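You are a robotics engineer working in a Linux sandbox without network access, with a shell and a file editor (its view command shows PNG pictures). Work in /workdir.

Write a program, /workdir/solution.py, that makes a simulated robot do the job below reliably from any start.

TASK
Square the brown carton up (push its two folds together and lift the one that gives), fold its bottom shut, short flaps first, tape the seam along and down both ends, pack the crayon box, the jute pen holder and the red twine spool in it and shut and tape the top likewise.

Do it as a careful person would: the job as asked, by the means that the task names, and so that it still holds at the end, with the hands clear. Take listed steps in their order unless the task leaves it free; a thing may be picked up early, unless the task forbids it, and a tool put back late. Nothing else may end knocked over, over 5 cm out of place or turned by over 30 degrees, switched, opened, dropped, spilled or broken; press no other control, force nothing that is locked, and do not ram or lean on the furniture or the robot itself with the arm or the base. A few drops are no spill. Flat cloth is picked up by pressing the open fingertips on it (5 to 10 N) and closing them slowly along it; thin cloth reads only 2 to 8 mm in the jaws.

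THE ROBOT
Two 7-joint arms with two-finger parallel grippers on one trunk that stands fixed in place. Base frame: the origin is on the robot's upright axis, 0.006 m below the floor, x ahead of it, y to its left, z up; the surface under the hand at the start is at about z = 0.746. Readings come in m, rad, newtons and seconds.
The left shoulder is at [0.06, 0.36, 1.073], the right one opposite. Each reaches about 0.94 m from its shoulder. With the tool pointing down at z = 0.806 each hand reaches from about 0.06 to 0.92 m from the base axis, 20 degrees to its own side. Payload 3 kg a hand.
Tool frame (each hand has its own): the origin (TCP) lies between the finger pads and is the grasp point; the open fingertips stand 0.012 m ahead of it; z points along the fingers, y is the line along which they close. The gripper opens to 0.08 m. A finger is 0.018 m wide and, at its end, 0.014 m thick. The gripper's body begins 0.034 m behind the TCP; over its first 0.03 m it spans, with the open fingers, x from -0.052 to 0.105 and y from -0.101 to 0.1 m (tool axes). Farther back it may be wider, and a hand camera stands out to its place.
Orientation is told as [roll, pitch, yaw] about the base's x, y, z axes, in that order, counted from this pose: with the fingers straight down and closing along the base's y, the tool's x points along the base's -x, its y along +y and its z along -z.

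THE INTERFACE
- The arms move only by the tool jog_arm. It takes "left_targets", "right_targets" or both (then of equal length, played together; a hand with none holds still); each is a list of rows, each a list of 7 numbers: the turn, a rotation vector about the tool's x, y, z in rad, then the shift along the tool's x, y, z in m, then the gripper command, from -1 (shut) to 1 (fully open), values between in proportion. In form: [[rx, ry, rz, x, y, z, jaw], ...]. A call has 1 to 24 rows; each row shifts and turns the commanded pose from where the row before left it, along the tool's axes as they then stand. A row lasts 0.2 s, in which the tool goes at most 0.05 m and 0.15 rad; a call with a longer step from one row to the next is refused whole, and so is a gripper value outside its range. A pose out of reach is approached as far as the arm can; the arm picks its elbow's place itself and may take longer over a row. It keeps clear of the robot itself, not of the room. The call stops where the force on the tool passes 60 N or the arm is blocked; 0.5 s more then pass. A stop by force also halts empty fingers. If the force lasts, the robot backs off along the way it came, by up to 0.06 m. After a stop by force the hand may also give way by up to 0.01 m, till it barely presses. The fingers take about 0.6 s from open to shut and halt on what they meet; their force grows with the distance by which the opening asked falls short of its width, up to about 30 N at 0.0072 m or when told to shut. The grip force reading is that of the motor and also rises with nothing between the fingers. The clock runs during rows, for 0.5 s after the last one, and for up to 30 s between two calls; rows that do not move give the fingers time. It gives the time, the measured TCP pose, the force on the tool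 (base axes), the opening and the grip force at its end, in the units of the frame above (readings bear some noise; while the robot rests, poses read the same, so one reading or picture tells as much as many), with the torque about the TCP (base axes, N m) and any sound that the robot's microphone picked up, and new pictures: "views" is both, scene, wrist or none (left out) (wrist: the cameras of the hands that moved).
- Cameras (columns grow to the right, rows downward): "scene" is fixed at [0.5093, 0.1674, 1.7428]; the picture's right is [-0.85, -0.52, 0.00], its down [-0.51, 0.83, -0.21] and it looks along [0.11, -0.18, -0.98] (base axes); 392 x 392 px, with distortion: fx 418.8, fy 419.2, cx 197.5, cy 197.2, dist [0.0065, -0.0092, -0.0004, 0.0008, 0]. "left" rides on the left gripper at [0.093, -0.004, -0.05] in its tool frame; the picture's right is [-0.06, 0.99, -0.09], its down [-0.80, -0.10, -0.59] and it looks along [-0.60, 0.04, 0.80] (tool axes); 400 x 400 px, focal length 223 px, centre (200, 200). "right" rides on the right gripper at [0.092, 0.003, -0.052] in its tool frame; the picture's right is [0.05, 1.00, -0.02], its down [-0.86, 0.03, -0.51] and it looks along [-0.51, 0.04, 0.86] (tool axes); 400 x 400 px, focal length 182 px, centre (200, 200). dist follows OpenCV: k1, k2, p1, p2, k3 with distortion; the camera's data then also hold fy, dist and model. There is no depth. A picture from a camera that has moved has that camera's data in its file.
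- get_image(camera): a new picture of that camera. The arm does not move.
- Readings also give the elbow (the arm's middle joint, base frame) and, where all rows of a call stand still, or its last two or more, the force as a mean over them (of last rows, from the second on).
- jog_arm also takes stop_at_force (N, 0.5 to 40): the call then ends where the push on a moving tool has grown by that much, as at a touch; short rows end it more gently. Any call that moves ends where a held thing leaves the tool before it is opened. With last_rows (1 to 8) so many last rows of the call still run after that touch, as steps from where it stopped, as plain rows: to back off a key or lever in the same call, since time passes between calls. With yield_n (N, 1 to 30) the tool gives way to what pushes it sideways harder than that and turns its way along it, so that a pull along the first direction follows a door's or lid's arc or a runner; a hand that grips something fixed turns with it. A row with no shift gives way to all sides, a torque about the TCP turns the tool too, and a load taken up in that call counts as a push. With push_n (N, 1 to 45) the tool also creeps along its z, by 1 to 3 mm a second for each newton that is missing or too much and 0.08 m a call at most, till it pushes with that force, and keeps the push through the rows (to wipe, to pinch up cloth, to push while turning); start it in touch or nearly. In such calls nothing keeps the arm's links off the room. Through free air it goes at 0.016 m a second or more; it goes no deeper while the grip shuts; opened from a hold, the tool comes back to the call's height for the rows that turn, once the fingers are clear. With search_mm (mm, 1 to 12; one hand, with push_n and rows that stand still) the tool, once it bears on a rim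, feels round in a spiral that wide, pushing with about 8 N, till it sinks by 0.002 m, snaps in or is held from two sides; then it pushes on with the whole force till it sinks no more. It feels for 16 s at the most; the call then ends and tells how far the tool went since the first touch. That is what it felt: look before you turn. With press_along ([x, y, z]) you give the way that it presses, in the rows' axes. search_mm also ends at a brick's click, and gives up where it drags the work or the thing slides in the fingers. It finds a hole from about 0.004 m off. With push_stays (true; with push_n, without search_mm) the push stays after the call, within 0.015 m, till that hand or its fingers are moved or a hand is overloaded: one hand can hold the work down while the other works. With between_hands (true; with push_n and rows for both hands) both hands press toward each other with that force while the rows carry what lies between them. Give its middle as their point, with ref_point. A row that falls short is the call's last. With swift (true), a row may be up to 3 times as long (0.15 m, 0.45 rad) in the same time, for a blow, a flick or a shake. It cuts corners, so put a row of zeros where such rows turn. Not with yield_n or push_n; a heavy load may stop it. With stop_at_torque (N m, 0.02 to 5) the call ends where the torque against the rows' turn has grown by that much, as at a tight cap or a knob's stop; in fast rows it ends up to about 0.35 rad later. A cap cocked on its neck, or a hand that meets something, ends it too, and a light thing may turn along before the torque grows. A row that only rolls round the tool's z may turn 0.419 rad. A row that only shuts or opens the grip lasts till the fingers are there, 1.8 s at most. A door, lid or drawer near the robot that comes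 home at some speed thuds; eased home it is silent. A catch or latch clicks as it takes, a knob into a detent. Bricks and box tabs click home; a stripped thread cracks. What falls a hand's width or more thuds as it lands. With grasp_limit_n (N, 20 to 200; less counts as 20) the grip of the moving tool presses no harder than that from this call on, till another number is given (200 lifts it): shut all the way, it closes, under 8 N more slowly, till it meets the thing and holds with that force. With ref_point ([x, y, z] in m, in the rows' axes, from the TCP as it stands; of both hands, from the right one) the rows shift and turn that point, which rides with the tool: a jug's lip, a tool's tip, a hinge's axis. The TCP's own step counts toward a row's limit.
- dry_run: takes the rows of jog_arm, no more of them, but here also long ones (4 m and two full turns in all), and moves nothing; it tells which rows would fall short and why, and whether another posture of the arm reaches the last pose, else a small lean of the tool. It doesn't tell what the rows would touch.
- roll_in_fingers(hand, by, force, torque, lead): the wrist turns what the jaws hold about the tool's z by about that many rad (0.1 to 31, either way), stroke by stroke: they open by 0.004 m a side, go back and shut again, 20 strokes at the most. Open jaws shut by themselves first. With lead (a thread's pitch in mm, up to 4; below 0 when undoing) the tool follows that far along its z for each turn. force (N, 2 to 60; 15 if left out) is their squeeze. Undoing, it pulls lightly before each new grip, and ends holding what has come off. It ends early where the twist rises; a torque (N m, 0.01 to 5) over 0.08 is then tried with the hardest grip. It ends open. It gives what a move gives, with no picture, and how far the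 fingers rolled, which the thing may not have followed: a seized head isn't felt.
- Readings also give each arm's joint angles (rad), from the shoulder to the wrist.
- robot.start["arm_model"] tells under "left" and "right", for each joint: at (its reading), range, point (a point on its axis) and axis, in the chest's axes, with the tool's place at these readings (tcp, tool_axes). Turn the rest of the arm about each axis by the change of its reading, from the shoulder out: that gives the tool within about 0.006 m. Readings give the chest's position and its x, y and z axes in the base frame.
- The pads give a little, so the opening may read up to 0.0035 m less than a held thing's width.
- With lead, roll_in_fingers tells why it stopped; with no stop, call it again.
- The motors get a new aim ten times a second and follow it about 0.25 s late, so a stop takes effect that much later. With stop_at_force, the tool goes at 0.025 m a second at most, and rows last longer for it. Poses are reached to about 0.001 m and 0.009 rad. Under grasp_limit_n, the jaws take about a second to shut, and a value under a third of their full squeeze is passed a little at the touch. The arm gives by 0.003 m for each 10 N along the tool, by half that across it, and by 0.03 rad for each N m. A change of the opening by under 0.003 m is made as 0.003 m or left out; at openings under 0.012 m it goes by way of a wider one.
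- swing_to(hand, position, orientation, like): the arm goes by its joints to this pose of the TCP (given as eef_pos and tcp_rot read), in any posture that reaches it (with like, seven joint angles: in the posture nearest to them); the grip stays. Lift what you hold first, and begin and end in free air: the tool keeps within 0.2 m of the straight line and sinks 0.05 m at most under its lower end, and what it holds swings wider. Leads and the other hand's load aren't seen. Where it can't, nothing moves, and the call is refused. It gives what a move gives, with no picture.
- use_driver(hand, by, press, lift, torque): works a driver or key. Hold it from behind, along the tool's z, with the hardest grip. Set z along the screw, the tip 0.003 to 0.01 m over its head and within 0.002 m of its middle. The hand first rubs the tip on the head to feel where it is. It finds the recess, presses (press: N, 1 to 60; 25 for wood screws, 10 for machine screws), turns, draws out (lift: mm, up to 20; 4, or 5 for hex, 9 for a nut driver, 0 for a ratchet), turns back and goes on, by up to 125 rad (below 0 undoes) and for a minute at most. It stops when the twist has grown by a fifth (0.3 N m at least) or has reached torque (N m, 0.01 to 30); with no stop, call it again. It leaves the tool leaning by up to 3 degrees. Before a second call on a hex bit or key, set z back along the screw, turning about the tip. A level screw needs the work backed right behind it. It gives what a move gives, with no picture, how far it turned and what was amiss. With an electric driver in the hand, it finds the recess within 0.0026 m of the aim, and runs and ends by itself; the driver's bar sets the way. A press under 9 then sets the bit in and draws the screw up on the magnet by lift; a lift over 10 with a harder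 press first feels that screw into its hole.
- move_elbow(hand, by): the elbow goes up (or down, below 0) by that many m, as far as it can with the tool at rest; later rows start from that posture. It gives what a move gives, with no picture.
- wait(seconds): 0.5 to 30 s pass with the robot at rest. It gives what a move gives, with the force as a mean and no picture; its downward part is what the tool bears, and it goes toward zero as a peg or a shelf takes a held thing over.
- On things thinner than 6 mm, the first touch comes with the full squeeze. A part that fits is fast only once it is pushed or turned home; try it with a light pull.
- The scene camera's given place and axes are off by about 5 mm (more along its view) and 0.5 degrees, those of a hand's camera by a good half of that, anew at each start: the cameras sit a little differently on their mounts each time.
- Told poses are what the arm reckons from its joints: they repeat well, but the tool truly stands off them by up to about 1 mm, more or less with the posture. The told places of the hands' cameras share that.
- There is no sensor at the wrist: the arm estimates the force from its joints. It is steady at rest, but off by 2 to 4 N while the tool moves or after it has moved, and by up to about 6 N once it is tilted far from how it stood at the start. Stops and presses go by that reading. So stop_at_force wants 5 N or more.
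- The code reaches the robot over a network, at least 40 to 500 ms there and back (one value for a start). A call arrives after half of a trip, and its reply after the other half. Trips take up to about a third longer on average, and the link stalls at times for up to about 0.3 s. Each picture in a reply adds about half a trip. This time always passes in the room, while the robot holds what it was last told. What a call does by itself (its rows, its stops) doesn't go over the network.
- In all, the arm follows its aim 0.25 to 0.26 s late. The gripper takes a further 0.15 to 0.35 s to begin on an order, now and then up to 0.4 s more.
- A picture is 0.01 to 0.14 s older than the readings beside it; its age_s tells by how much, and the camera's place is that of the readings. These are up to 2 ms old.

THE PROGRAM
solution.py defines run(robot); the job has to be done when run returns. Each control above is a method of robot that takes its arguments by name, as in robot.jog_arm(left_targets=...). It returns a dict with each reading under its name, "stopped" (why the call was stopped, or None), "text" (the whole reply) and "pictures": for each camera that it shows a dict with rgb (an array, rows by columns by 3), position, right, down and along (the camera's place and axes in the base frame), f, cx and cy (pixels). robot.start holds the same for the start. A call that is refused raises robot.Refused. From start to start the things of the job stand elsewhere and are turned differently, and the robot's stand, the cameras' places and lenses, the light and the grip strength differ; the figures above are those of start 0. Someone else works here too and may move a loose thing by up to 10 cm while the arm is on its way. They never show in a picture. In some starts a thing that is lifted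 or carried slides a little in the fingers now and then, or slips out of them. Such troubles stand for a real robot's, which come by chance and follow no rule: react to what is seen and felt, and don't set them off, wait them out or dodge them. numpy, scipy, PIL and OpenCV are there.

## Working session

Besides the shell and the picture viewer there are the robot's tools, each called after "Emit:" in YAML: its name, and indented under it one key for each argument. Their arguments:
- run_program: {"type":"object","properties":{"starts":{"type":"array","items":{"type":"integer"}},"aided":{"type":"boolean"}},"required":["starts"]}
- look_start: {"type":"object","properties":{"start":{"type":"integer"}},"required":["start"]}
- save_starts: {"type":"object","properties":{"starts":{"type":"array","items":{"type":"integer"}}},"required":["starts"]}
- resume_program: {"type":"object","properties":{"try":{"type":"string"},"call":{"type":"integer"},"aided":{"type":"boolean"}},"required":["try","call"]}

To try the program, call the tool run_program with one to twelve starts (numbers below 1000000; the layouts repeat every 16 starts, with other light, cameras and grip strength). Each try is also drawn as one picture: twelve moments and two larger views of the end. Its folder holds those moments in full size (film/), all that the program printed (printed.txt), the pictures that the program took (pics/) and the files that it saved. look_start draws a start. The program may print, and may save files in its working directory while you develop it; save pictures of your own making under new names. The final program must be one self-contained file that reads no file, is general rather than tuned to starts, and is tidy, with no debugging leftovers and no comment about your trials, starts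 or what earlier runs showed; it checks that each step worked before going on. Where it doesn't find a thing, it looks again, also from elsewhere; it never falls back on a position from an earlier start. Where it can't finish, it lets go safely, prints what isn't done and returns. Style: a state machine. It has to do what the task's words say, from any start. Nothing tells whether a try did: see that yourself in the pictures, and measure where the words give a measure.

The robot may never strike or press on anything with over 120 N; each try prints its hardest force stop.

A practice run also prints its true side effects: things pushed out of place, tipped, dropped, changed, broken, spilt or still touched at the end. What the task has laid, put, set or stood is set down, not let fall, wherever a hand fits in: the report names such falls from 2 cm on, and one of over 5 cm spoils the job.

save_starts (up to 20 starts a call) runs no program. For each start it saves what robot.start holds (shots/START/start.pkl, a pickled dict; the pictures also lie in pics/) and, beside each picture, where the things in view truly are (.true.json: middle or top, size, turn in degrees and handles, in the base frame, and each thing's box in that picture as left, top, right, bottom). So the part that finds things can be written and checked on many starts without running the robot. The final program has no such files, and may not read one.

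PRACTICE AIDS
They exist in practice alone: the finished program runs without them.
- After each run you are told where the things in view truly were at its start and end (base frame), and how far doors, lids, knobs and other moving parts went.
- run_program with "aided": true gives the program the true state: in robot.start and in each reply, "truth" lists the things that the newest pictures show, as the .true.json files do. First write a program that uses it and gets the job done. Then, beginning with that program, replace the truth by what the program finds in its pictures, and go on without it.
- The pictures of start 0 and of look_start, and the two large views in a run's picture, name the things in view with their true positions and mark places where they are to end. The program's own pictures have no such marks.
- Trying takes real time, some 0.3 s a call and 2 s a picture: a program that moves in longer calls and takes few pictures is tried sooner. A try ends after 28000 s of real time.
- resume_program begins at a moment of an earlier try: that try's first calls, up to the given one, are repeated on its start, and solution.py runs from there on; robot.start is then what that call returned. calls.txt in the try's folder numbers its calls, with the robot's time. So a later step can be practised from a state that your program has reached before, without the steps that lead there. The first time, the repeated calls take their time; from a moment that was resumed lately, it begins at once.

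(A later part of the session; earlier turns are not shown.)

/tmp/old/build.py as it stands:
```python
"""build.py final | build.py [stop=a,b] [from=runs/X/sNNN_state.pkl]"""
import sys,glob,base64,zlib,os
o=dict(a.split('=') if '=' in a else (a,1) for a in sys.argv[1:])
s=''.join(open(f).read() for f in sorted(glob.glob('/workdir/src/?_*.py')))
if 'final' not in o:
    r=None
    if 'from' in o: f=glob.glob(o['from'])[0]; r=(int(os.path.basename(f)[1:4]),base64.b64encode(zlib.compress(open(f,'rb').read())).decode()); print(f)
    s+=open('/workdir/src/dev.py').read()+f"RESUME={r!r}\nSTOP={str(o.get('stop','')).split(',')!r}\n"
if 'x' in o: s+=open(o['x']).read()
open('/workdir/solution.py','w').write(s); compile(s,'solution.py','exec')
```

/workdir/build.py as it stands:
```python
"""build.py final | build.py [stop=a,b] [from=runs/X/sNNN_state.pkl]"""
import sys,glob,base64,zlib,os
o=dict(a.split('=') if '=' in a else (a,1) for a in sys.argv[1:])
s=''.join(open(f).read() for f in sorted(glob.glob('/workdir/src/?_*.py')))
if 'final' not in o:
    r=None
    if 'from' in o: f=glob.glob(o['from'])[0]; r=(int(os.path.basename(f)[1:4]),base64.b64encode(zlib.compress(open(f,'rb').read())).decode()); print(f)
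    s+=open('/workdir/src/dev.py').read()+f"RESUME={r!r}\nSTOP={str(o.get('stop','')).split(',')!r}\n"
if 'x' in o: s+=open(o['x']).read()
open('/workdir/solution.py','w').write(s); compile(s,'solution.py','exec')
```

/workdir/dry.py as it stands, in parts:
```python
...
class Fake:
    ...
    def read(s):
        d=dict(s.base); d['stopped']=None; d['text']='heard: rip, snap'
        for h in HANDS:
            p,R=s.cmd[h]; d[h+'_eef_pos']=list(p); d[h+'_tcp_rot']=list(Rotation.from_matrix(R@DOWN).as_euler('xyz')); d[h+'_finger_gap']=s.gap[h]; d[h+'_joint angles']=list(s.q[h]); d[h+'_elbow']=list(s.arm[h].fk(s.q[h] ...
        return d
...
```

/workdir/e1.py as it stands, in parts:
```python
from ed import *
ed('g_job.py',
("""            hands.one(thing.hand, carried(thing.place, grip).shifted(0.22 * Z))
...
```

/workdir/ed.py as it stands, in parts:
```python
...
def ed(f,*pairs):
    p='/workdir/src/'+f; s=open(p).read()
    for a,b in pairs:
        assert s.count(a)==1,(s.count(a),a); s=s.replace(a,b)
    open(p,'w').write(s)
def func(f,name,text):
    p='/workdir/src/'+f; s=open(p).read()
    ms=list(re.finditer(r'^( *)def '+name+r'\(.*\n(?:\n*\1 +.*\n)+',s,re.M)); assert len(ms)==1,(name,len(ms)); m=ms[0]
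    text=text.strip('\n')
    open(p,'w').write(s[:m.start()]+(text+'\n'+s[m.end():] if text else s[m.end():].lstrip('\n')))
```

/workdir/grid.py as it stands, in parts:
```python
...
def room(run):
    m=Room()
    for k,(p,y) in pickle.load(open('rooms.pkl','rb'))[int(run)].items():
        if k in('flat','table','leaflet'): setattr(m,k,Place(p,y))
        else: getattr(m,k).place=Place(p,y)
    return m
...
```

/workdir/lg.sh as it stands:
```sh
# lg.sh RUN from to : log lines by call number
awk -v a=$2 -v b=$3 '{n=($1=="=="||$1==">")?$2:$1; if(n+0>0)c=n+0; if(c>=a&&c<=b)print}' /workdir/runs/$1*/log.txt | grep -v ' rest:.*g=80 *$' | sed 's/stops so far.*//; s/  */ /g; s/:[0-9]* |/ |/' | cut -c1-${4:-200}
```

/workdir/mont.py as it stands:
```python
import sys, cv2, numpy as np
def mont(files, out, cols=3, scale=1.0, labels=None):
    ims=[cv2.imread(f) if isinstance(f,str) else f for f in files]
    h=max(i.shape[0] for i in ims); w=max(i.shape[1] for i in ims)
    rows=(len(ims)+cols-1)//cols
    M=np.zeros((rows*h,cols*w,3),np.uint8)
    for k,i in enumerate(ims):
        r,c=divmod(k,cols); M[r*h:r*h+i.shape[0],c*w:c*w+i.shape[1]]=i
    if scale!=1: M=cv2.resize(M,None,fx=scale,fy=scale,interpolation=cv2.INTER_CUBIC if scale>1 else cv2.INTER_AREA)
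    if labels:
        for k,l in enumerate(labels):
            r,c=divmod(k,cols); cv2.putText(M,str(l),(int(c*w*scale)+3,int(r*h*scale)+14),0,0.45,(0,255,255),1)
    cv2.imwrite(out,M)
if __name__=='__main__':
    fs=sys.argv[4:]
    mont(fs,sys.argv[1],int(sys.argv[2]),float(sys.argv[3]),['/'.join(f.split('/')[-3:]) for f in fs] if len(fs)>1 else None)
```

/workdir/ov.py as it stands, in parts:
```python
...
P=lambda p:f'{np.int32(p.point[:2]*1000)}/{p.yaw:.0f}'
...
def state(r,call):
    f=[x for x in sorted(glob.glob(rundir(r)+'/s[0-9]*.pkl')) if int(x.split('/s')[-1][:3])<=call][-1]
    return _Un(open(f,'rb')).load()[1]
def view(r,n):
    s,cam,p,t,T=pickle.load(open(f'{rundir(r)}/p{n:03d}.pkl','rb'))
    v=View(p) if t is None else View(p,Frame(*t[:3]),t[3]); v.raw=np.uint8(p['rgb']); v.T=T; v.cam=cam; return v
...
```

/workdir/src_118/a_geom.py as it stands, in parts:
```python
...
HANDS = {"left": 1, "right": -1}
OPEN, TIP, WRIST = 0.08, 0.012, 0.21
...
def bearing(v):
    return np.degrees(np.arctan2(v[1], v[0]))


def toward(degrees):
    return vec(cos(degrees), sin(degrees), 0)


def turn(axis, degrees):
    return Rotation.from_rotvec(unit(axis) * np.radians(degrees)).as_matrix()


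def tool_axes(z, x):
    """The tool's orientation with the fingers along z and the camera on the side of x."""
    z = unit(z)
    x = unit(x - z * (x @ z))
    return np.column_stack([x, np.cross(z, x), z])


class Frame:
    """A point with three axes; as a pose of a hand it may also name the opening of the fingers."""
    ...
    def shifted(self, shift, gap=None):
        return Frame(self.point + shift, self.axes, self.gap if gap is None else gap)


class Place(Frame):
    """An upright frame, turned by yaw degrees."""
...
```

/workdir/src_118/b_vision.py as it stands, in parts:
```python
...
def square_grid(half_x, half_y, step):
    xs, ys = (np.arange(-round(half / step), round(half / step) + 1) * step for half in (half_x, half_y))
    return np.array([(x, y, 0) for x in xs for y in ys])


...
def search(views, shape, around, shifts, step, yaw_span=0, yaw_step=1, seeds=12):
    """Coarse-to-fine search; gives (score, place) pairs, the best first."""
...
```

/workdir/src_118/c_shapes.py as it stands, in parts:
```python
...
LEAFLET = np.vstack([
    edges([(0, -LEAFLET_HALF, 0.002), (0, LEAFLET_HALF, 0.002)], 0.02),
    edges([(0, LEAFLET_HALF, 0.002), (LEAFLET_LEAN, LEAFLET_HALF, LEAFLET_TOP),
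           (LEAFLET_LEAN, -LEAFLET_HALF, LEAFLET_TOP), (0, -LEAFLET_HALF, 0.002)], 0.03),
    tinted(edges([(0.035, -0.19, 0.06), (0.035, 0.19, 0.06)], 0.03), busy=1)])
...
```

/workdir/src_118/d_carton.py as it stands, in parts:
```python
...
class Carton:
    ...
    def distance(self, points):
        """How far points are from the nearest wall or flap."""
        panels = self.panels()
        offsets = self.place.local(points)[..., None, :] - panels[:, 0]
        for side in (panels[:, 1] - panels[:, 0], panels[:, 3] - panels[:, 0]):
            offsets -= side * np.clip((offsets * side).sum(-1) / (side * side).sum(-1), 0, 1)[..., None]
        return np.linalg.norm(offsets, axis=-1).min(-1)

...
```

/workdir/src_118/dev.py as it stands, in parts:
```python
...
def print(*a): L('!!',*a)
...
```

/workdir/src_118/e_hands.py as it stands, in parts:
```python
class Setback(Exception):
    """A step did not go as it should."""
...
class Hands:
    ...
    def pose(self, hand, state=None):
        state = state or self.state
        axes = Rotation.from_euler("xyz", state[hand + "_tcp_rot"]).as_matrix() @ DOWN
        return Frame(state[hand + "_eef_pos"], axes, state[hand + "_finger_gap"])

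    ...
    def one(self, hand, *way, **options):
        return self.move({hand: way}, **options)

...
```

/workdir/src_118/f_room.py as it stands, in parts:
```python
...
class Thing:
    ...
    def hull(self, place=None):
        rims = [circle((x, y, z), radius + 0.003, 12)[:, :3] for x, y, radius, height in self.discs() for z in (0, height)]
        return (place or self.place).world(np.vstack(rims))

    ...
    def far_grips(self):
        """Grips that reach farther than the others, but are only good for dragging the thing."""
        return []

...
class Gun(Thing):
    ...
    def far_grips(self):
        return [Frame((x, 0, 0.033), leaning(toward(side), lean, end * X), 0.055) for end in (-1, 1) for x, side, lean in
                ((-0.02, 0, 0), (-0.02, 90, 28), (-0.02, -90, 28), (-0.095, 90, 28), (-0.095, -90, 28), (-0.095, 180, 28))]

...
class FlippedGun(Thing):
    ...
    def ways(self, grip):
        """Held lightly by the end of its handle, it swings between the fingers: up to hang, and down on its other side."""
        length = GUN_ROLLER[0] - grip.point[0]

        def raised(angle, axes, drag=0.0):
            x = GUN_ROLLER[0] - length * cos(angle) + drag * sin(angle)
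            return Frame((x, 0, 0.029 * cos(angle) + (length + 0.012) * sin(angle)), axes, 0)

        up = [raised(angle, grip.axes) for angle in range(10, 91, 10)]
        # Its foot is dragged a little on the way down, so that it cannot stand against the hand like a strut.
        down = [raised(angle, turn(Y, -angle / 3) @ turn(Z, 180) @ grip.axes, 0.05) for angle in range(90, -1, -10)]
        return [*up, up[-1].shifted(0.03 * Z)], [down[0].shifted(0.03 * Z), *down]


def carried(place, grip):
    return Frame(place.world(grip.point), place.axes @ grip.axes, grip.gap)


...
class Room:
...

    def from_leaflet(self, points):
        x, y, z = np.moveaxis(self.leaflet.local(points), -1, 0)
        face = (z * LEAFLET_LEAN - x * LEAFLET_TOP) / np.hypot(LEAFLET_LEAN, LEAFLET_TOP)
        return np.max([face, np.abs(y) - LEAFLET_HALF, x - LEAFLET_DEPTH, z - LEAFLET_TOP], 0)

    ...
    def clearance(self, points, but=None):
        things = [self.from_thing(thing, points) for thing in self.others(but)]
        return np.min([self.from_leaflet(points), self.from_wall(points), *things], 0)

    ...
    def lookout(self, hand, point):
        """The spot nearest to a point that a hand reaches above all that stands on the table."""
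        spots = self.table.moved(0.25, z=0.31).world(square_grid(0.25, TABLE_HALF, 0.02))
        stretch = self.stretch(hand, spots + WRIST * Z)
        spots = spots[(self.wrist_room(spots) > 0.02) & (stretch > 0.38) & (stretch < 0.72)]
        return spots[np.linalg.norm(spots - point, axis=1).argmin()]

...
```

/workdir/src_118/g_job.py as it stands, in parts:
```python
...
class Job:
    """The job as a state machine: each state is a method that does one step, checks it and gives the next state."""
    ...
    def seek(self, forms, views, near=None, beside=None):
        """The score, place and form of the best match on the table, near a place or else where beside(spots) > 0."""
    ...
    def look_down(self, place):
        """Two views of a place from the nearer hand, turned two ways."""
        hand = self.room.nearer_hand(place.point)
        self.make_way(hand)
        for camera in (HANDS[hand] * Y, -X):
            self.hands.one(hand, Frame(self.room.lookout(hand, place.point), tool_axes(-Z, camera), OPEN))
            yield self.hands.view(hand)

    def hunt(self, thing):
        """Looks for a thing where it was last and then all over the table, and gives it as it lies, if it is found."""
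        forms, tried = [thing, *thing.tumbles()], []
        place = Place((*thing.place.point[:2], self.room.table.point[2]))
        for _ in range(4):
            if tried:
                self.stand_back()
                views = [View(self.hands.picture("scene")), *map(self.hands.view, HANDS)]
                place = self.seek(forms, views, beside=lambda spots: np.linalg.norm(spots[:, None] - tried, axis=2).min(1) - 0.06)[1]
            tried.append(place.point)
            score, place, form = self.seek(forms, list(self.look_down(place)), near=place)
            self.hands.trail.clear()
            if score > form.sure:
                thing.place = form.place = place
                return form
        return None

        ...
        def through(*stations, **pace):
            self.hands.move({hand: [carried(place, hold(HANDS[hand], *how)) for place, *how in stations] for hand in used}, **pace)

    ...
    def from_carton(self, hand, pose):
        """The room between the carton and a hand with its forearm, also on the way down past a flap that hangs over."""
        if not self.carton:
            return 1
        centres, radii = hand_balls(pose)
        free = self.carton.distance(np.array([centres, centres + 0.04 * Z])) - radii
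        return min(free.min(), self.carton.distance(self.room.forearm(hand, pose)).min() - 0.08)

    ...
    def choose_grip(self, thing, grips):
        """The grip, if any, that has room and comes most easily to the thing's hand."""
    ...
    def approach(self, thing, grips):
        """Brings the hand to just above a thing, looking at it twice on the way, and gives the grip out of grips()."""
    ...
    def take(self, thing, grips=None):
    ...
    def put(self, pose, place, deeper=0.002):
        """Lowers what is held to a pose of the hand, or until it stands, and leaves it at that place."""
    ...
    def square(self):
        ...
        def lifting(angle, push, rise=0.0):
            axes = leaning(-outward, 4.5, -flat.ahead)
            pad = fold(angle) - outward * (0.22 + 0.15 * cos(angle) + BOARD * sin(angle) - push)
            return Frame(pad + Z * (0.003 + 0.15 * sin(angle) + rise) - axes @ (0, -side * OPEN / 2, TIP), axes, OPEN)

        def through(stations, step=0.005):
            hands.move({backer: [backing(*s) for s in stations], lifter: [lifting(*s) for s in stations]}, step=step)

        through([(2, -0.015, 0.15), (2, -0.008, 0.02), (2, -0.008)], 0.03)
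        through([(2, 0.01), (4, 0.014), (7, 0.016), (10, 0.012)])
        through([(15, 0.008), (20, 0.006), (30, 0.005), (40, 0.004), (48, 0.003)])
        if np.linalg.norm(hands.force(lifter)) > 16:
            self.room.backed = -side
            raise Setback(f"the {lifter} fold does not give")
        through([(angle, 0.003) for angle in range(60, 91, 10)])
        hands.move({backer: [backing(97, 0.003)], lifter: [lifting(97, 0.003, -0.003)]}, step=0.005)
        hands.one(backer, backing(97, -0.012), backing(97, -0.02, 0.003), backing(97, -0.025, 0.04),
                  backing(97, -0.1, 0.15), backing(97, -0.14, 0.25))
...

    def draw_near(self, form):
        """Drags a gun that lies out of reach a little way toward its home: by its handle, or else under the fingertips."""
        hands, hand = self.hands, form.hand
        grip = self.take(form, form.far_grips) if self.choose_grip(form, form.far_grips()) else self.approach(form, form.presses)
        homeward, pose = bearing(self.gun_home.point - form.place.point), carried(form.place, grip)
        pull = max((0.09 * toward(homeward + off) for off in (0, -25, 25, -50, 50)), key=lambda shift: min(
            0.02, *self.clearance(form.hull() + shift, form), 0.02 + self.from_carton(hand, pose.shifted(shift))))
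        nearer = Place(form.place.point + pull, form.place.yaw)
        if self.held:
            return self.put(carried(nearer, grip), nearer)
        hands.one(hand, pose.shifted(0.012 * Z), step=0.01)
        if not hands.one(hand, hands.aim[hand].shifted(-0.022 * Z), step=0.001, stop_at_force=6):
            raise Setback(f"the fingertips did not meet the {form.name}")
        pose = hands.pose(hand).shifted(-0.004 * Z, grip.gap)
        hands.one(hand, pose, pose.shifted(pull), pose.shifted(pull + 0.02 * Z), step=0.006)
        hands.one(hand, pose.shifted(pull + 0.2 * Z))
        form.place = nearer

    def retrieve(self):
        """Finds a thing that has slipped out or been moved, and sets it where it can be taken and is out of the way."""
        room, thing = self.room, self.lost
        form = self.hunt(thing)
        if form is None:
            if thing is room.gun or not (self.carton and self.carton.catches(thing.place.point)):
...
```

View /workdir/v/a.png

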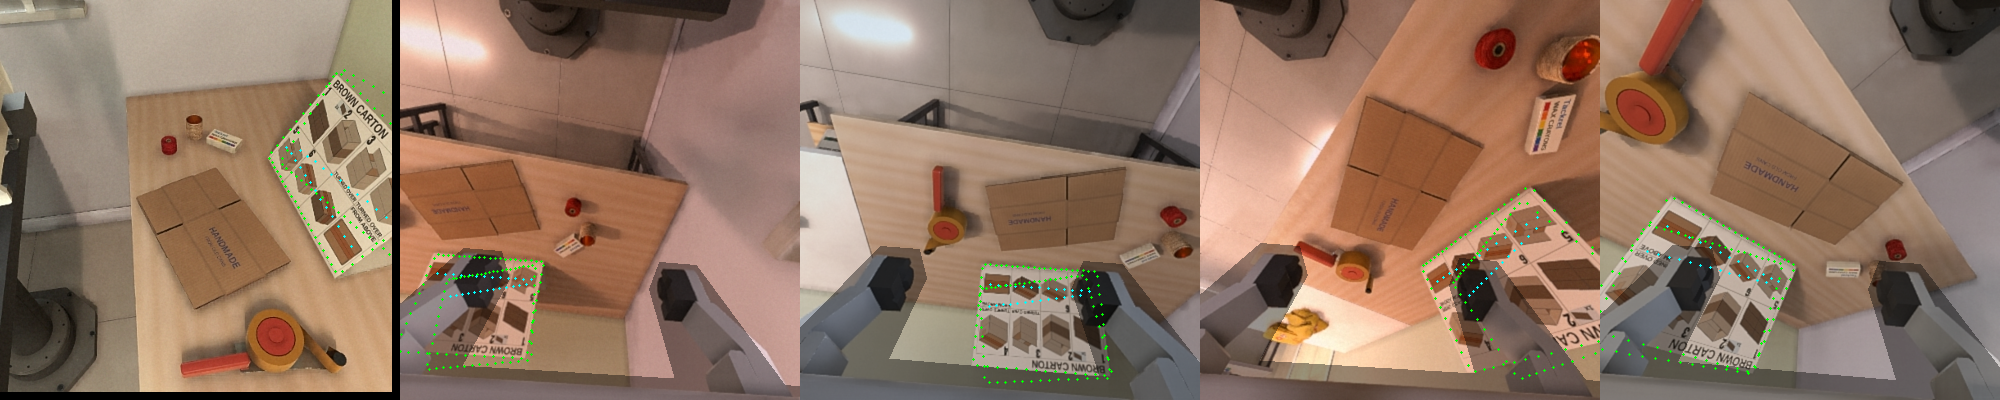

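```bash
cd /workdir && ls runs/119_start1017/pics | grep png | sed 's/.png//; s/_left/L/; s/_right/R/' | tr '\n' ' '; echo; awk '{printf "%s%s ", (NR%10==0?$1":":""), substr($4,1,1)}' runs/119_start1017/calls.txt | tr -d ' ' | sed 's/\([0-9]*:\)/ \1/g'
```

```text
000L 000R 000_scene 002_scene 003L 004R 009L 010R 024R 027R 044L 046L 063L 065L 079L 080R 089L 090R 106L 107R 124L 125R 141L 142R 154L 155R 164L 165R 171R 174R 177R 187L 188R 191R 194R 201R 203R 220R 222R 225_scene 226L 227R 230R 232R 240L 241R 250L 251R 257R 259R 262R 267R 322L 323R 327L 328R 343L 344R 359L 360R 367L 368R 375L 377L 385L 389L 390R 397L 399L 407L 411L 412R 419L 421L 429L 433L 434R 442L 443R 453L 454R 469L 470R 480L 481R 490L 491R 497R 499R 502R 506R 553L 554R 557R 559R 567R 569R 591L 592R 595R 597R 604R 606R 613R 619R 621R 629R 636L 637R 641L 642R 646L 647R 650R 652R 659R 661R 683L 684R 687R 689R 697R 699R 714R 716R 724L 725R 731R 733R 
jgggjssgg 10:jjjjjjdjmj 20:gjgjjjjjjj 30:jdjmjgjgjj 40:jjjjjjdjmj 50:gjgjjjjjjj 60:jssggjjjjs 70:sggjjjjjjj 80:jjssggjmjm 90:jjjjjjjssg 100:gjjjjjjjjj 110:jjssggjjjj 120:jjjssggjjj 130:jjssggjdjm 140:jgjgjjgjjj 150:jjjssggjjg 160:jgjddjmjgj 170:gjjjjjjjjj 180:jjjjjgjgjg 190:ggjjgjgjdd 200:jssggjjjjj 210:ssggjdjmjg 220:jgjjgjjjgj 230:jjjjjjjjjj 240:jjjjjjjjjj 250:jjjjjjjjjj 260:jjjjjjjjjj 270:jjjjjjjssg 280:gjssggjmjm 290:jjjjjjjssg 300:gjmjmjjjjj 310:jjssggjjjj 320:ssggjdjmjg 330:jgjjjjjjjg 340:jssggjdjmj 350:gjgjjjjjjj 360:gjssggjdjm 370:jgjgjjjjjj 380:jgjssggjjj 390:jssggjjjjj 400:jjssggjjjj 410:jjjjjjjssg 420:gjjjjjjjss 430:ggjjjjjssg 440:gjdjmjgjgj 450:jgjjjgjjjj 460:jjjjjjjjjj 470:jjjjjjjjjj 480:jjjjjjjjjj 490:jjjjjjjjss 500:ggjjgjgjdd 510:jmjgjgjjjj 520:jjjjjjjjjj 530:jjjjssggjj 540:gjgjddjmjg 550:jgjjdjmjgj 560:djmjgjgjjd 570:jmjgjjjjss 580:ggjssggjss 590:ggjjgjgjdd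 600:jmjgjgjjjj 610:jjjjjjjjjj 620:jjjjssggjj 630:gjgjddjmjg 640:jgjjjjjjjj 650:jjjjjjgjgj 660:ddjssggjdj 670:mjgjgjjjjj 680:jj
```

View /workdir/runs/119_start1017/film.png

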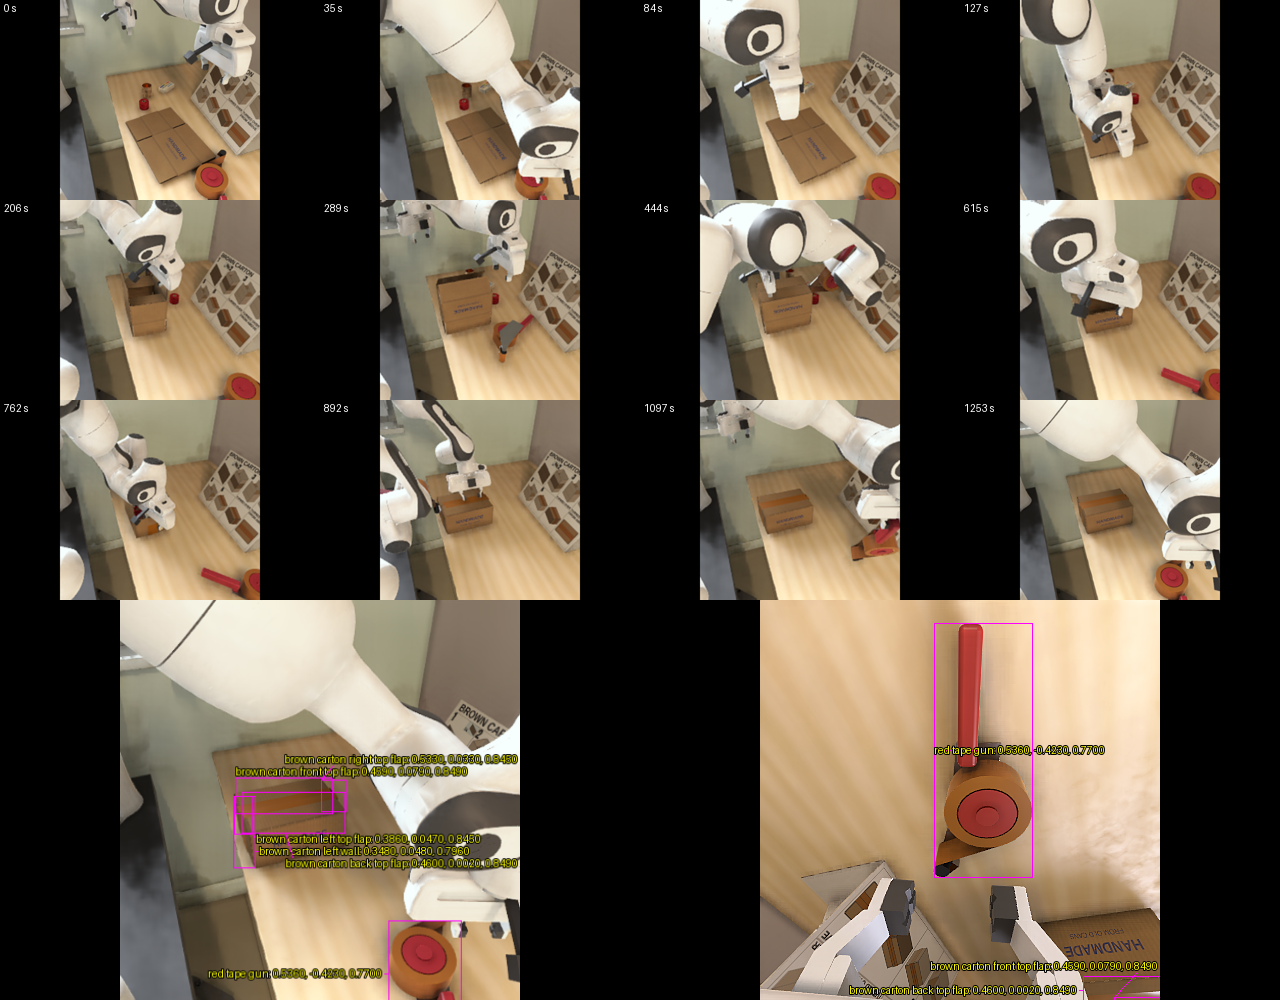

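```bash
cd /workdir && cat > x_sync.py <<'E'
_run0=Job.run
def _run(j,first=None):
    j.hands.aim={h:j.hands.pose(h) for h in HANDS}; j.hands.trail=[]
    j.lost=j.room.gun; j.lost.place=Place((*j.hands.pose('right').point[:2],j.room.table.point[2]))
    return _run0(j,j.recover)
Job.run=_run
E
python3 build.py from='runs/120_start1017/s541_check_tape.pkl' stop=check_tape x=x_sync.py
```

```text
runs/120_start1017/s541_check_tape.pkl
```

Emit:
resume_program:
  try: "119_start1017"
  call: 496
  aided: true

```text
start 1017: the program ran to its end; ended at 1006 s after 41 calls; force stops 0; side effects: none; picture: runs/123_start1017/film.png
truly, at the start (base frame, m): brown carton middle [0.494, -0.051, 0.743], turned -87.0 degrees; crayon box middle [0.675, 0.24, 0.754], turned -153.0 degrees; brown carton inside top [0.447, -0.053, 0.82], turned -87.0 degrees; jute pen holder middle [0.54, 0.223, 0.777], turned 162.0 degrees; red twine spool middle [0.486, 0.124, 0.763], turned -13.0 degrees; brown carton back top flap middle [0.594, -0.195, 0.752], turned to 0.0 degrees (shut 90.0, open 0.0); brown carton right top flap middle [0.592, -0.23, 0.746], turned to -0.0 degrees (shut 90.0, open 0.0); brown carton back wall middle [0.503, -0.2, 0.752], turned to 178.0 degrees (shut 90.0, open 0.0); brown carton right wall middle [0.505, -0.236, 0.746], turned to 2.0 degrees (shut 90.0, open 0.0); red tape gun middle [0.536, -0.422, 0.77], turned 64.0 degrees; carton leaflet middle [0.833, -0.125, 0.874], turned -95.0 degrees; brown carton back bottom flap middle [0.412, -0.206, 0.752], turned to 0.0 degrees (shut 90.0, open 0.0); brown carton right bottom flap middle [0.417, -0.24, 0.746], turned to -0.0 degrees (shut 90.0, open 0.0); brown carton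 front top flap middle [0.585, -0.045, 0.743], turned to 0.0 degrees (shut 90.0, open 0.0); brown carton left top flap middle [0.579, -0.01, 0.75], turned to 0.0 degrees (shut 90.0, open 0.0); brown carton left wall middle [0.492, -0.016, 0.75], turned to 2.0 degrees (shut 90.0, open 0.0)
truly, at the end (base frame, m): brown carton middle [0.462, 0.117, 0.796], turned -4.0 degrees; brown carton left top flap middle [0.386, 0.047, 0.845], turned to 90.2 degrees (shut 90.0, open 0.0); brown carton front top flap middle [0.459, 0.079, 0.849], turned to 90.4 degrees (shut 90.0, open 0.0); brown carton back top flap middle [0.46, 0.002, 0.849], turned to 90.3 degrees (shut 90.0, open 0.0); brown carton left wall middle [0.348, 0.048, 0.796], turned to 87.4 degrees (shut 90.0, open 0.0); brown carton back wall middle [0.457, -0.037, 0.796], turned to 92.6 degrees (shut 90.0, open 0.0); brown carton right top flap middle [0.533, 0.033, 0.845], turned to 90.8 degrees (shut 90.0, open 0.0); brown carton right wall middle [0.571, 0.032, 0.796], turned to 87.4 degrees (shut 90.0, open 0.0)
truly, parts that move: brown carton back top flap turns from 90 (shut) to 0 (open) degrees: 0 at the start, -97.3 to 90.3 on the way, 90.3 at the end; brown carton right top flap turns from 90 (shut) to 0 (open) degrees: -0 at the start, -0 to 172 on the way, 90.8 at the end; brown carton back wall turns from 90 (shut) to 0 (open) degrees: 178 at the start, 82.9 to 178 on the way, 92.6 at the end; brown carton right wall turns from 90 (shut) to 0 (open) degrees: 2 at the start, 2 to 97.1 on the way, 87.4 at the end; brown carton back bottom flap turns from 90 (shut) to 0 (open) degrees: 0 at the start, 0 to 90.3 on the way, 90 at the end; brown carton right bottom flap turns from 90 (shut) to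 0 (open) degrees: -0 at the start, -0 to 171.5 on the way, 89.7 at the end; brown carton front top flap turns from 90 (shut) to 0 (open) degrees: 0 at the start, -97.5 to 90.4 on the way, 90.4 at the end; brown carton left top flap turns from 90 (shut) to 0 (open) degrees: 0 at the start, 0 to 168.8 on the way, 90.2 at the end
```

```bash
cd /workdir && cp solution_119.py solution.py; bash lg.sh 123 496 700 190 | grep -v "polish\|make_way\|look_down\|let_go\|find "
```

```text
== 541 recover t=921 FB=90 LB=90 RB=90 BT=90 FT=90 LT=90 RT=91 LW=87 carton:462,117,796/-4/t90 wall:457,-37,796/0 gun:617,-514,769/73/t176 box:460,44,758/86 spool:460,77,793/-72 holder:456,1
 542 rest | l 346,202,1082 F=-1,1,2 g=80 | r 319,-104,1082 F=0,1,0 g=80 BB=90
 > 546 fitted 0.34 along 461,40,742/-5.1 (90, 90, 90, 90) skew -3 moved 0,2 err 2,0
== 546 retrieve t=928 BB=90 FB=90 LB=90 RB=90 BT=90 FT=90 LT=90 RT=91 LW=87
 > 551 hunt FlippedGun 589,-548,742/71.2
 555 approach | r 562,-631,985 F=-1,1,0 g=60 
 557 approach | r 561,-631,894 F=0,0,1 g=60 
 559 approach | r 561,-630,815 F=0,1,1 g=60 
 561 take | r 564,-625,765 F=0,0,2 g=60 
 562 take | r 563,-625,766 F=0,0,1 g=22 T=-0.16 
 564 set_right | r 650,-367,1055 F=0,0,-5 g=22 T=-0.13 gun:680,-330,933/72/t112 leaflet:878,-128,874/-96
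 565 set_right | r 786,-509,1055 F=0,0,-5 g=22 T=-0.28 gun:805,-488,927/10/t82
 566 set_right | r 681,-527,1023 e=199,34,203 r=20 F=-1,0,-3 g=22 T=-0.33 row 17 (right hand): changed by as much as was asked; the co gun:694,-511,894/-9/t85
!! retrieve: the tape gun does not lie down
 567 retrace | r 786,-508,1056 F=0,0,-6 g=22 T=0.00 gun:812,-486,930/10/t79
 568 retrace | r 650,-366,1057 F=1,0,-4 g=22 T=-0.02 gun:677,-336,933/73/t109
 569 retrace | r 635,-411,1027 F=1,1,-4 g=22 T=-0.02 gun:663,-380,903/72/t109
 571 retrace | r 566,-624,768 e=2,0,3 r=1 F=0,0,8 g=22 T=-0.03 gun:623,-506,769/72/t176
 572 retrace | r 566,-624,764 F=0,0,0 g=60 
 573 retrace | r 564,-628,814 F=1,0,-1 g=60 
 574 retrace | r 562,-630,894 F=-1,0,-1 g=60 
 575 retrace | r 562,-630,984 F=0,-1,-1 g=60 gun:619,-506,769/71/t175
== 577 recover t=998 BB=90 FB=90 LB=90 RB=90 BT=90 FT=90 LT=90 RT=91 LW=87
 > 582 fitted 0.33 along 461,40,742/-4.9 (90, 90, 90, 90) skew -2 moved -1,0 err 1,0
== 582 check_tape t=1006 BB=90 FB=90 LB=90 RB=90 BT=90 FT=90 LT=90 RT=91 LW=87
!! Not done: shutting and taping the top, putting the tape gun back
== end 582 BB=90 FB=90 LB=90 RB=90 BT=90 FT=90 LT=90 RT=91 LW=87
```

```bash
cd /workdir && diff -r src src_118 && echo unchanged
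python3 - <<'E'
from ed import *
ed('f_room.py',('''        # Its foot is dragged a little on the way down, so that it cannot stand against the hand like a strut.
        down = [raised(angle, turn(Y, -angle / 3) @ turn(Z, 180) @ grip.axes, 0.05) for angle in range(90, -1, -10)]
''','''        # The hand leans back and drags the foot a little on the way down, so that the gun cannot stand like a strut.
        down = [raised(angle, turn(Y, -min(0.7 * angle, 45)) @ turn(Z, 180) @ grip.axes, 0.05) for angle in range(90, -1, -10)]
'''),
('''    def from_leaflet(self, points):''','''    def follow_leaflet(self, views):
        """Takes note if the views show that the leaflet has been pushed, as by a falling thing."""
        was = search(views, LEAFLET, self.leaflet, square_grid(0.006, 0.006, 0.006), 0.006, 2, 2, 1)[0][0]
        score, place = search(views, LEAFLET, self.leaflet, square_grid(0.12, 0.12, 0.024), 0.024, 35, 7)[0]
        if score > max(was + 0.1, 0.35):
            self.leaflet = place

    def from_leaflet(self, points):'''))
ed('g_job.py',('''        for camera in (HANDS[hand] * Y, -X):
            self.hands.one(hand, Frame(self.room.lookout(hand, place.point), tool_axes(-Z, camera), OPEN))
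''','''        spot = self.room.lookout(hand, place.point)
        self.hands.one(hand, Frame(spot, tool_axes(-Z, self.hands.aim[hand].axes[:, 0]), OPEN))
        for camera in (HANDS[hand] * Y, -X):
            self.hands.one(hand, Frame(spot, tool_axes(-Z, camera), OPEN))
'''),
('''            score, place, form = self.seek(forms, list(self.look_down(place)), near=place)
''','''            views = list(self.look_down(place))
            self.room.follow_leaflet(views)
            score, place, form = self.seek(forms, views, near=place)
'''),
('''        through([(2, -0.015, 0.15), (2, -0.008, 0.02), (2, -0.008)], 0.03)
''','''        through([(2, -0.015, 0.15), (2, -0.008, 0.02), (2, -0.008, 0.008)], 0.03)
        through([(2, -0.008)], 0.001)
'''))
func('g_job.py','draw_near','''
    def draw_near(self, form):
        """Drags a gun that lies out of reach a little way toward its home: by its handle, or else under the fingertips."""
        def merit(shift):
            return sum(min(0.02, *self.clearance(form.hull() + part, form), 0.02 + self.from_carton(hand, pose.shifted(part)))
                       for part in np.outer((0.25, 0.5, 0.75, 1), shift))

        hands, hand = self.hands, form.hand
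        grip = self.take(form, form.far_grips) if self.choose_grip(form, form.far_grips()) else self.approach(form, form.presses)
        homeward, pose = bearing(self.gun_home.point - form.place.point), carried(form.place, grip)
        pull = max((0.09 * toward(homeward + off) for off in (0, -25, 25, -50, 50)), key=merit)
        nearer = Place(form.place.point + pull, form.place.yaw)
        if self.held:
            return self.put(carried(nearer, grip), nearer)
        hands.one(hand, pose.shifted(0.012 * Z), step=0.01)
        if not hands.one(hand, hands.aim[hand].shifted(-0.022 * Z), step=0.001, stop_at_force=6):
            raise Setback(f"the fingertips did not meet the {form.name}")
        pose = hands.pose(hand).shifted(-0.004 * Z, grip.gap)
        hands.one(hand, pose, pose.shifted(pull), pose.shifted(pull + 0.02 * Z), step=0.006)
        hands.trail.clear()
        form.place = nearer
        hands.one(hand, pose.shifted(pull + 0.2 * Z))
''')
E
cat > t5.py <<'E'
"""follow_leaflet on all look_down pairs of logged retrieves"""
from ov import *
from ov import _Un
import re
for f in sorted(glob.glob('runs/*/log.txt')):
    if f[5:8]<'098': continue
    L=open(f).read(); calls=[int(x) for x in re.findall(r'^  (\d+) look_down',L,re.M)]; r=f.split('/')[1]
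    pics=[c+1 for c in calls if glob.glob(f'runs/{r}/p{c+1:03d}.pkl')]
    for a,b in zip(pics[::2],pics[1::2]):
        try: R=state(r,a)['room']
        except Exception as e: continue
        if R.leaflet is None: continue
        V=[view(r,a),view(r,b)]; t=time.time()
        was=search(V,LEAFLET,R.leaflet,square_grid(.006,.006,.006),.006,2,2,1)[0][0]
        s,p=search(V,LEAFLET,R.leaflet,square_grid(.12,.12,.024),.024,35,7)[0]
        if p.distance(R.leaflet)>.015 or was<.3: print(r,a,'was %.2f best %.2f'%(was,s),P(R.leaflet),P(p),'%.1fs'%(time.time()-t))
        else: print('.%d'%(100*was),end='')
E
python3 t5.py
```

```text
unchanged
.43.50.43.50.49.48.48.47.48.34.43.49.48.49.49.42.49.49.51.51.35101_start100 364 was 0.34 best 0.32 [926  32]/-13 [911  30]/-13 0.1s
101_start100 430 was 0.33 best 0.35 [926  32]/-13 [911  30]/-13 0.1s
.47.52.47101_start94 265 was 0.28 best 0.28 [835   3]/-16 [838  23]/-17 0.1s
.52.50.52.55.57.59.58.58101_start98 648 was 0.59 best 0.59 [ 836 -118]/-7 [ 851 -122]/-4 0.1s
101_start98 672 was 0.59 best 0.59 [ 836 -118]/-7 [ 851 -122]/-5 0.1s
.57.58.35.42.41.43.43.43.43103_start110 271 was 0.30 best 0.30 [836   0]/-17 [844  -2]/-15 0.1s
.32.31.35.52.53.36.41.43.39.34.42.34.30.45.43.44.44.43.43.42.50.31.43.51.51.33.51110_start145 26 was 0.40 best 0.40 [832 -24]/-1 [828  -8]/1 0.1s
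.41110_start145 44 was 0.43 best 0.45 [832 -24]/-1 [831  -8]/-0 0.1s
110_start145 53 was 0.29 best 0.32 [832 -24]/-1 [828 -10]/0 0.1s
110_start145 60 was 0.38 best 0.38 [832 -24]/-1 [828  -9]/1 0.1s
.41110_start145 78 was 0.42 best 0.43 [832 -24]/-1 [831  -8]/-0 0.1s
110_start145 87 was 0.30 best 0.32 [832 -24]/-1 [829 -11]/0 0.1s
110_start145 94 was 0.38 best 0.39 [832 -24]/-1 [829  -8]/1 0.1s
.41110_start145 112 was 0.40 best 0.41 [832 -24]/-1 [832  -8]/-0 0.1s
110_start145 121 was 0.33 best 0.33 [832 -24]/-1 [830  -8]/-0 0.1s
110_start145 128 was 0.39 best 0.39 [832 -24]/-1 [830  -9]/0 0.1s
.38110_start145 146 was 0.40 best 0.42 [832 -24]/-1 [832  -9]/-0 0.1s
110_start145 155 was 0.35 best 0.35 [832 -24]/-1 [833  -8]/-1 0.1s
.44.33.49.50.40.33.43111_start216 45 was 0.28 best 0.28 [ 643 -649]/-39 [ 648 -645]/-38 0.1s
.46.39.37114_start1010 518 was 0.31 best 0.34 [ 835 -115]/-7 [ 875 -124]/2 0.1s
114_start1010 542 was 0.25 best 0.40 [ 835 -115]/-7 [ 869 -118]/-1 0.1s
114_start1010 577 was 0.26 best 0.37 [ 835 -115]/-7 [ 874 -124]/2 0.1s
114_start1010 602 was 0.26 best 0.36 [ 835 -115]/-7 [ 875 -125]/2 0.1s
114_start1010 627 was 0.27 best 0.36 [ 835 -115]/-7 [ 874 -124]/1 0.1s
114_start1010 652 was 0.27 best 0.37 [ 835 -115]/-7 [ 875 -124]/2 0.1s
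.49.47117_start1010 518 was 0.31 best 0.35 [ 835 -115]/-7 [ 873 -121]/0 0.1s
117_start1010 538 was 0.25 best 0.39 [ 835 -115]/-7 [ 870 -118]/-1 0.1s
117_start1010 559 was 0.27 best 0.46 [ 835 -115]/-7 [ 870 -118]/-1 0.1s
117_start1010 586 was 0.25 best 0.49 [ 835 -115]/-7 [ 870 -119]/-1 0.1s
117_start1010 595 was 0.22 best 0.40 [ 835 -115]/-7 [ 873 -119]/-2 0.1s
118_start167 300 was 0.26 best 0.26 [ 798 -143]/13 [ 797 -142]/13 0.1s
.41.42.44120_start1017 196 was 0.16 best 0.46 [ 738 -118]/-5 [ 853 -146]/19 0.1s
120_start1017 205 was 0.13 best 0.52 [ 738 -118]/-5 [ 851 -146]/19 0.1s
120_start1017 419 was 0.10 best 0.47 [ 738 -118]/-5 [ 853 -145]/18 0.1s
120_start1017 445 was 0.08 best 0.46 [ 738 -118]/-5 [ 853 -146]/19 0.1s
.45.38.41.44122_start1021 142 was 0.17 best 0.50 [ 916 -116]/1 [1005 -141]/20 0.1s
122_start1021 176 was 0.15 best 0.50 [ 916 -116]/1 [1004 -141]/20 0.1s
122_start1021 197 was 0.15 best 0.50 [ 916 -116]/1 [1006 -141]/20 0.1s
122_start1021 223 was 0.14 best 0.49 [ 916 -116]/1 [1005 -140]/20 0.1s
123_start1017 549 was 0.23 best 0.40 [ 738 -118]/-5 [ 785 -119]/-6 0.1s
```

```bash
cd /workdir && cat > t6.py <<'E'
"""when does the leaflet move? uses left/right picture pairs of dev runs"""
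from ov import *
import re
n=0
for f in sorted(glob.glob('runs/*/log.txt')):
    if f[5:8]<(sys.argv[1] if len(sys.argv)>1 else '098'): continue
    r=f.split('/')[1]; L=open(f).read(); pics=sorted(int(x[-7:-4]) for x in glob.glob(f'runs/{r}/p[0-9]*.pkl')); pairs=[a for a in pics if a+1 in pics and a>12 and a-1 not in pics and a+2 not in pics]
    if not pairs or not glob.glob(f'runs/{r}/s000*'): continue
    try: leaf=state(r,pairs[0])['room'].leaflet
    except Exception: continue
    def moved(a):
        V=[view(r,a),view(r,a+1)]
        was=search(V,LEAFLET,leaf,square_grid(.006,.006,.006),.006,2,2,1)[0][0]; s,p=search(V,LEAFLET,leaf,square_grid(.12,.12,.024),.024,35,7)[0]
        return p if s>was+.04 and s>.3 else None
    n+=1; slips=re.findall(r'^  (\d+) .*\| r .*left the tool',L,re.M)
    p=moved(pairs[-1])
    if p:
        k=next(i for i,a in enumerate(pairs) if moved(a)); print(r,'moved %.0f mm %.0f deg'%(1000*p.distance(leaf),p.yaw-leaf.yaw),'between calls',pairs[k-1],pairs[k],'gun slips at',slips)
    elif slips: print('   unmoved',r,slips)
print(n,'runs')
E
python3 t6.py; bash lg.sh 120_start1017 180 190 220; grep -h -o "^ *=* *[0-9]* [a-z_]*\|leaflet:[^ ]*" runs/120_start1017/log.txt | grep -B1 leaflet | tr '\n' ' '
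```

```text
   unmoved 098_start136 ['194', '274']
   unmoved 098_start83 ['374']
   unmoved 098_start84 ['398']
   unmoved 101_start100 ['189']
   unmoved 101_start103 ['24']
   unmoved 101_start98 ['365', '444']
   unmoved 103_start107 ['396']
   unmoved 103_start111 ['427']
   unmoved 103_start112 ['425', '503']
   unmoved 106_start117 ['404']
   unmoved 107_start131 ['569']
   unmoved 107_start139 ['522']
   unmoved 110_start143 ['360']
   unmoved 110_start146 ['148']
   unmoved 110_start147 ['24']
   unmoved 110_start200 ['284']
   unmoved 111_start216 ['40']
114_start1010 moved 43 mm 8 deg between calls 418 433 gun slips at ['155', '508']
   unmoved 118_start169 ['470', '495']
120_start1017 moved 117 mm 24 deg between calls 134 192 gun slips at ['186', '409', '435']
   unmoved 120_start1021 ['132']
100 runs
 180 push_at | r 196,71,1025 e=0,1,3 r=1 F=-8,0,-4 g=22 T=0.88 gun:235,67,1025/-7/t90
 181 lay_leg | r 196,71,989 F=-5,2,-2 g=22 T=0.83 rip gun:235,67,989/-7/t90
 182 lay_strip | r 267,63,1048 e=-1,0,3 r=2 F=-7,0,-3 g=22 T=1.00 snap gun:301,59,1028/-8/t90
 183 lay_strip | r 241,65,1048 F=1,-1,-4 g=22 T=0.25 gun:275,62,1028/-8/t90
 184 leave_seam | l 420,286,1046 F=-1,-1,1 g=60 
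 185 tape | r 242,65,1159 e=1,0,4 r=0 F=0,0,-7 g=22 T=0.02 gun:276,62,1139/-8/t90
 186 tape | r 485,-232,1182 e=-53,240,131 r=118 F=-2,0,0 g=0 thud row 10 (right hand): the held thing left the tool; the comma 
!! tape: stopped in row 10 (right hand): the held thing left the tool; the commanded pose is now the measured one
 187 let_go | l 420,286,1058 F=0,-1,-1 g=60 
 188 let_go | r 486,-232,1182 F=-2,0,0 g=0 
== 188 recover t=348 BB=90 FB=90 LB=90 RB=90 FT=1 LW=87
== 0 survey leaflet:833,-125,874/-95 --   204 look_down leaflet:942,-115,874/-71 
```

```bash
cd /workdir; python3 - <<'E'
from ed import *
ed('f_room.py',('''            self.leaflet = place
''','''            print(f"the leaflet has been pushed by {place.distance(self.leaflet):.2f} m")
            self.leaflet = place
'''))
E
diff -r src src_118 | grep -c '^[<>]'; python3 build.py from='runs/120_start1017/s541_check_tape.pkl' stop=check_tape x=x_sync.py
```

```text
33
runs/120_start1017/s541_check_tape.pkl
```

Emit:
resume_program:
  try: "119_start1017"
  call: 496
  aided: true

```text
start 1017: the program ran to its end; ended at 1012 s after 46 calls; force stops 0; side effects: none; picture: runs/124_start1017/film.png
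truly, at the start (base frame, m): brown carton middle [0.494, -0.051, 0.743], turned -87.0 degrees; crayon box middle [0.675, 0.24, 0.754], turned -153.0 degrees; brown carton inside top [0.447, -0.053, 0.82], turned -87.0 degrees; jute pen holder middle [0.54, 0.223, 0.777], turned 162.0 degrees; red twine spool middle [0.486, 0.124, 0.763], turned -13.0 degrees; brown carton back top flap middle [0.594, -0.195, 0.752], turned to 0.0 degrees (shut 90.0, open 0.0); brown carton right top flap middle [0.592, -0.23, 0.746], turned to -0.0 degrees (shut 90.0, open 0.0); brown carton back wall middle [0.503, -0.2, 0.752], turned to 178.0 degrees (shut 90.0, open 0.0); brown carton right wall middle [0.505, -0.236, 0.746], turned to 2.0 degrees (shut 90.0, open 0.0); red tape gun middle [0.536, -0.422, 0.77], turned 64.0 degrees; carton leaflet middle [0.833, -0.125, 0.874], turned -95.0 degrees; brown carton back bottom flap middle [0.412, -0.206, 0.752], turned to 0.0 degrees (shut 90.0, open 0.0); brown carton right bottom flap middle [0.417, -0.24, 0.746], turned to -0.0 degrees (shut 90.0, open 0.0); brown carton front top flap middle [0.585, -0.045, 0.743], turned to 0.0 degrees (shut 90.0, open 0.0); brown carton left top flap middle [0.579, -0.01, 0.75], turned to 0.0 degrees (shut 90.0, open 0.0); brown carton left wall middle [0.492, -0.016, 0.75], turned to 2.0 degrees (shut 90.0, open 0.0)
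truly, at the end (base frame, m): brown carton middle [0.462, 0.117, 0.796], turned -4.0 degrees; brown carton left top flap middle [0.386, 0.047, 0.845], turned to 90.2 degrees (shut 90.0, open 0.0); brown carton front top flap middle [0.459, 0.079, 0.849], turned to 90.4 degrees (shut 90.0, open 0.0); brown carton back top flap middle [0.46, 0.002, 0.849], turned to 90.3 degrees (shut 90.0, open 0.0); brown carton left wall middle [0.348, 0.048, 0.796], turned to 87.4 degrees (shut 90.0, open 0.0); brown carton back wall middle [0.457, -0.037, 0.796], turned to 92.6 degrees (shut 90.0, open 0.0); brown carton right top flap middle [0.533, 0.033, 0.845], turned to 90.8 degrees (shut 90.0, open 0.0); brown carton right wall middle [0.571, 0.032, 0.796], turned to 87.4 degrees (shut 90.0, open 0.0)
truly, parts that move: brown carton back top flap turns from 90 (shut) to 0 (open) degrees: 0 at the start, 0 to 90.3 on the way, 90.3 at the end; brown carton right top flap turns from 90 (shut) to 0 (open) degrees: -0 at the start, -0 to 90.8 on the way, 90.8 at the end; brown carton back wall turns from 90 (shut) to 0 (open) degrees: 178 at the start, 92.6 to 178 on the way, 92.6 at the end; brown carton right wall turns from 90 (shut) to 0 (open) degrees: 2 at the start, 2 to 87.4 on the way, 87.4 at the end; brown carton back bottom flap turns from 90 (shut) to 0 (open) degrees: 0 at the start, 0 to 0 on the way, 0 at the end; brown carton right bottom flap turns from 90 (shut) to 0 (open) degrees: -0 at the start, -0 to -0 on the way, -0 at the end; brown carton front top flap turns from 90 (shut) to 0 (open) degrees: 0 at the start, 0 to 90.4 on the way, 90.4 at the end; brown carton left top flap turns from 90 (shut) to 0 (open) degrees: 0 at the start, 0 to 90.2 on the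 way, 90.2 at the end
```

```bash
cd /workdir && python3 build.py from='runs/120_start1021/s134_recover.pkl' stop=fold_long,tape x=x_sync.py
```

```text
runs/120_start1021/s134_recover.pkl
```

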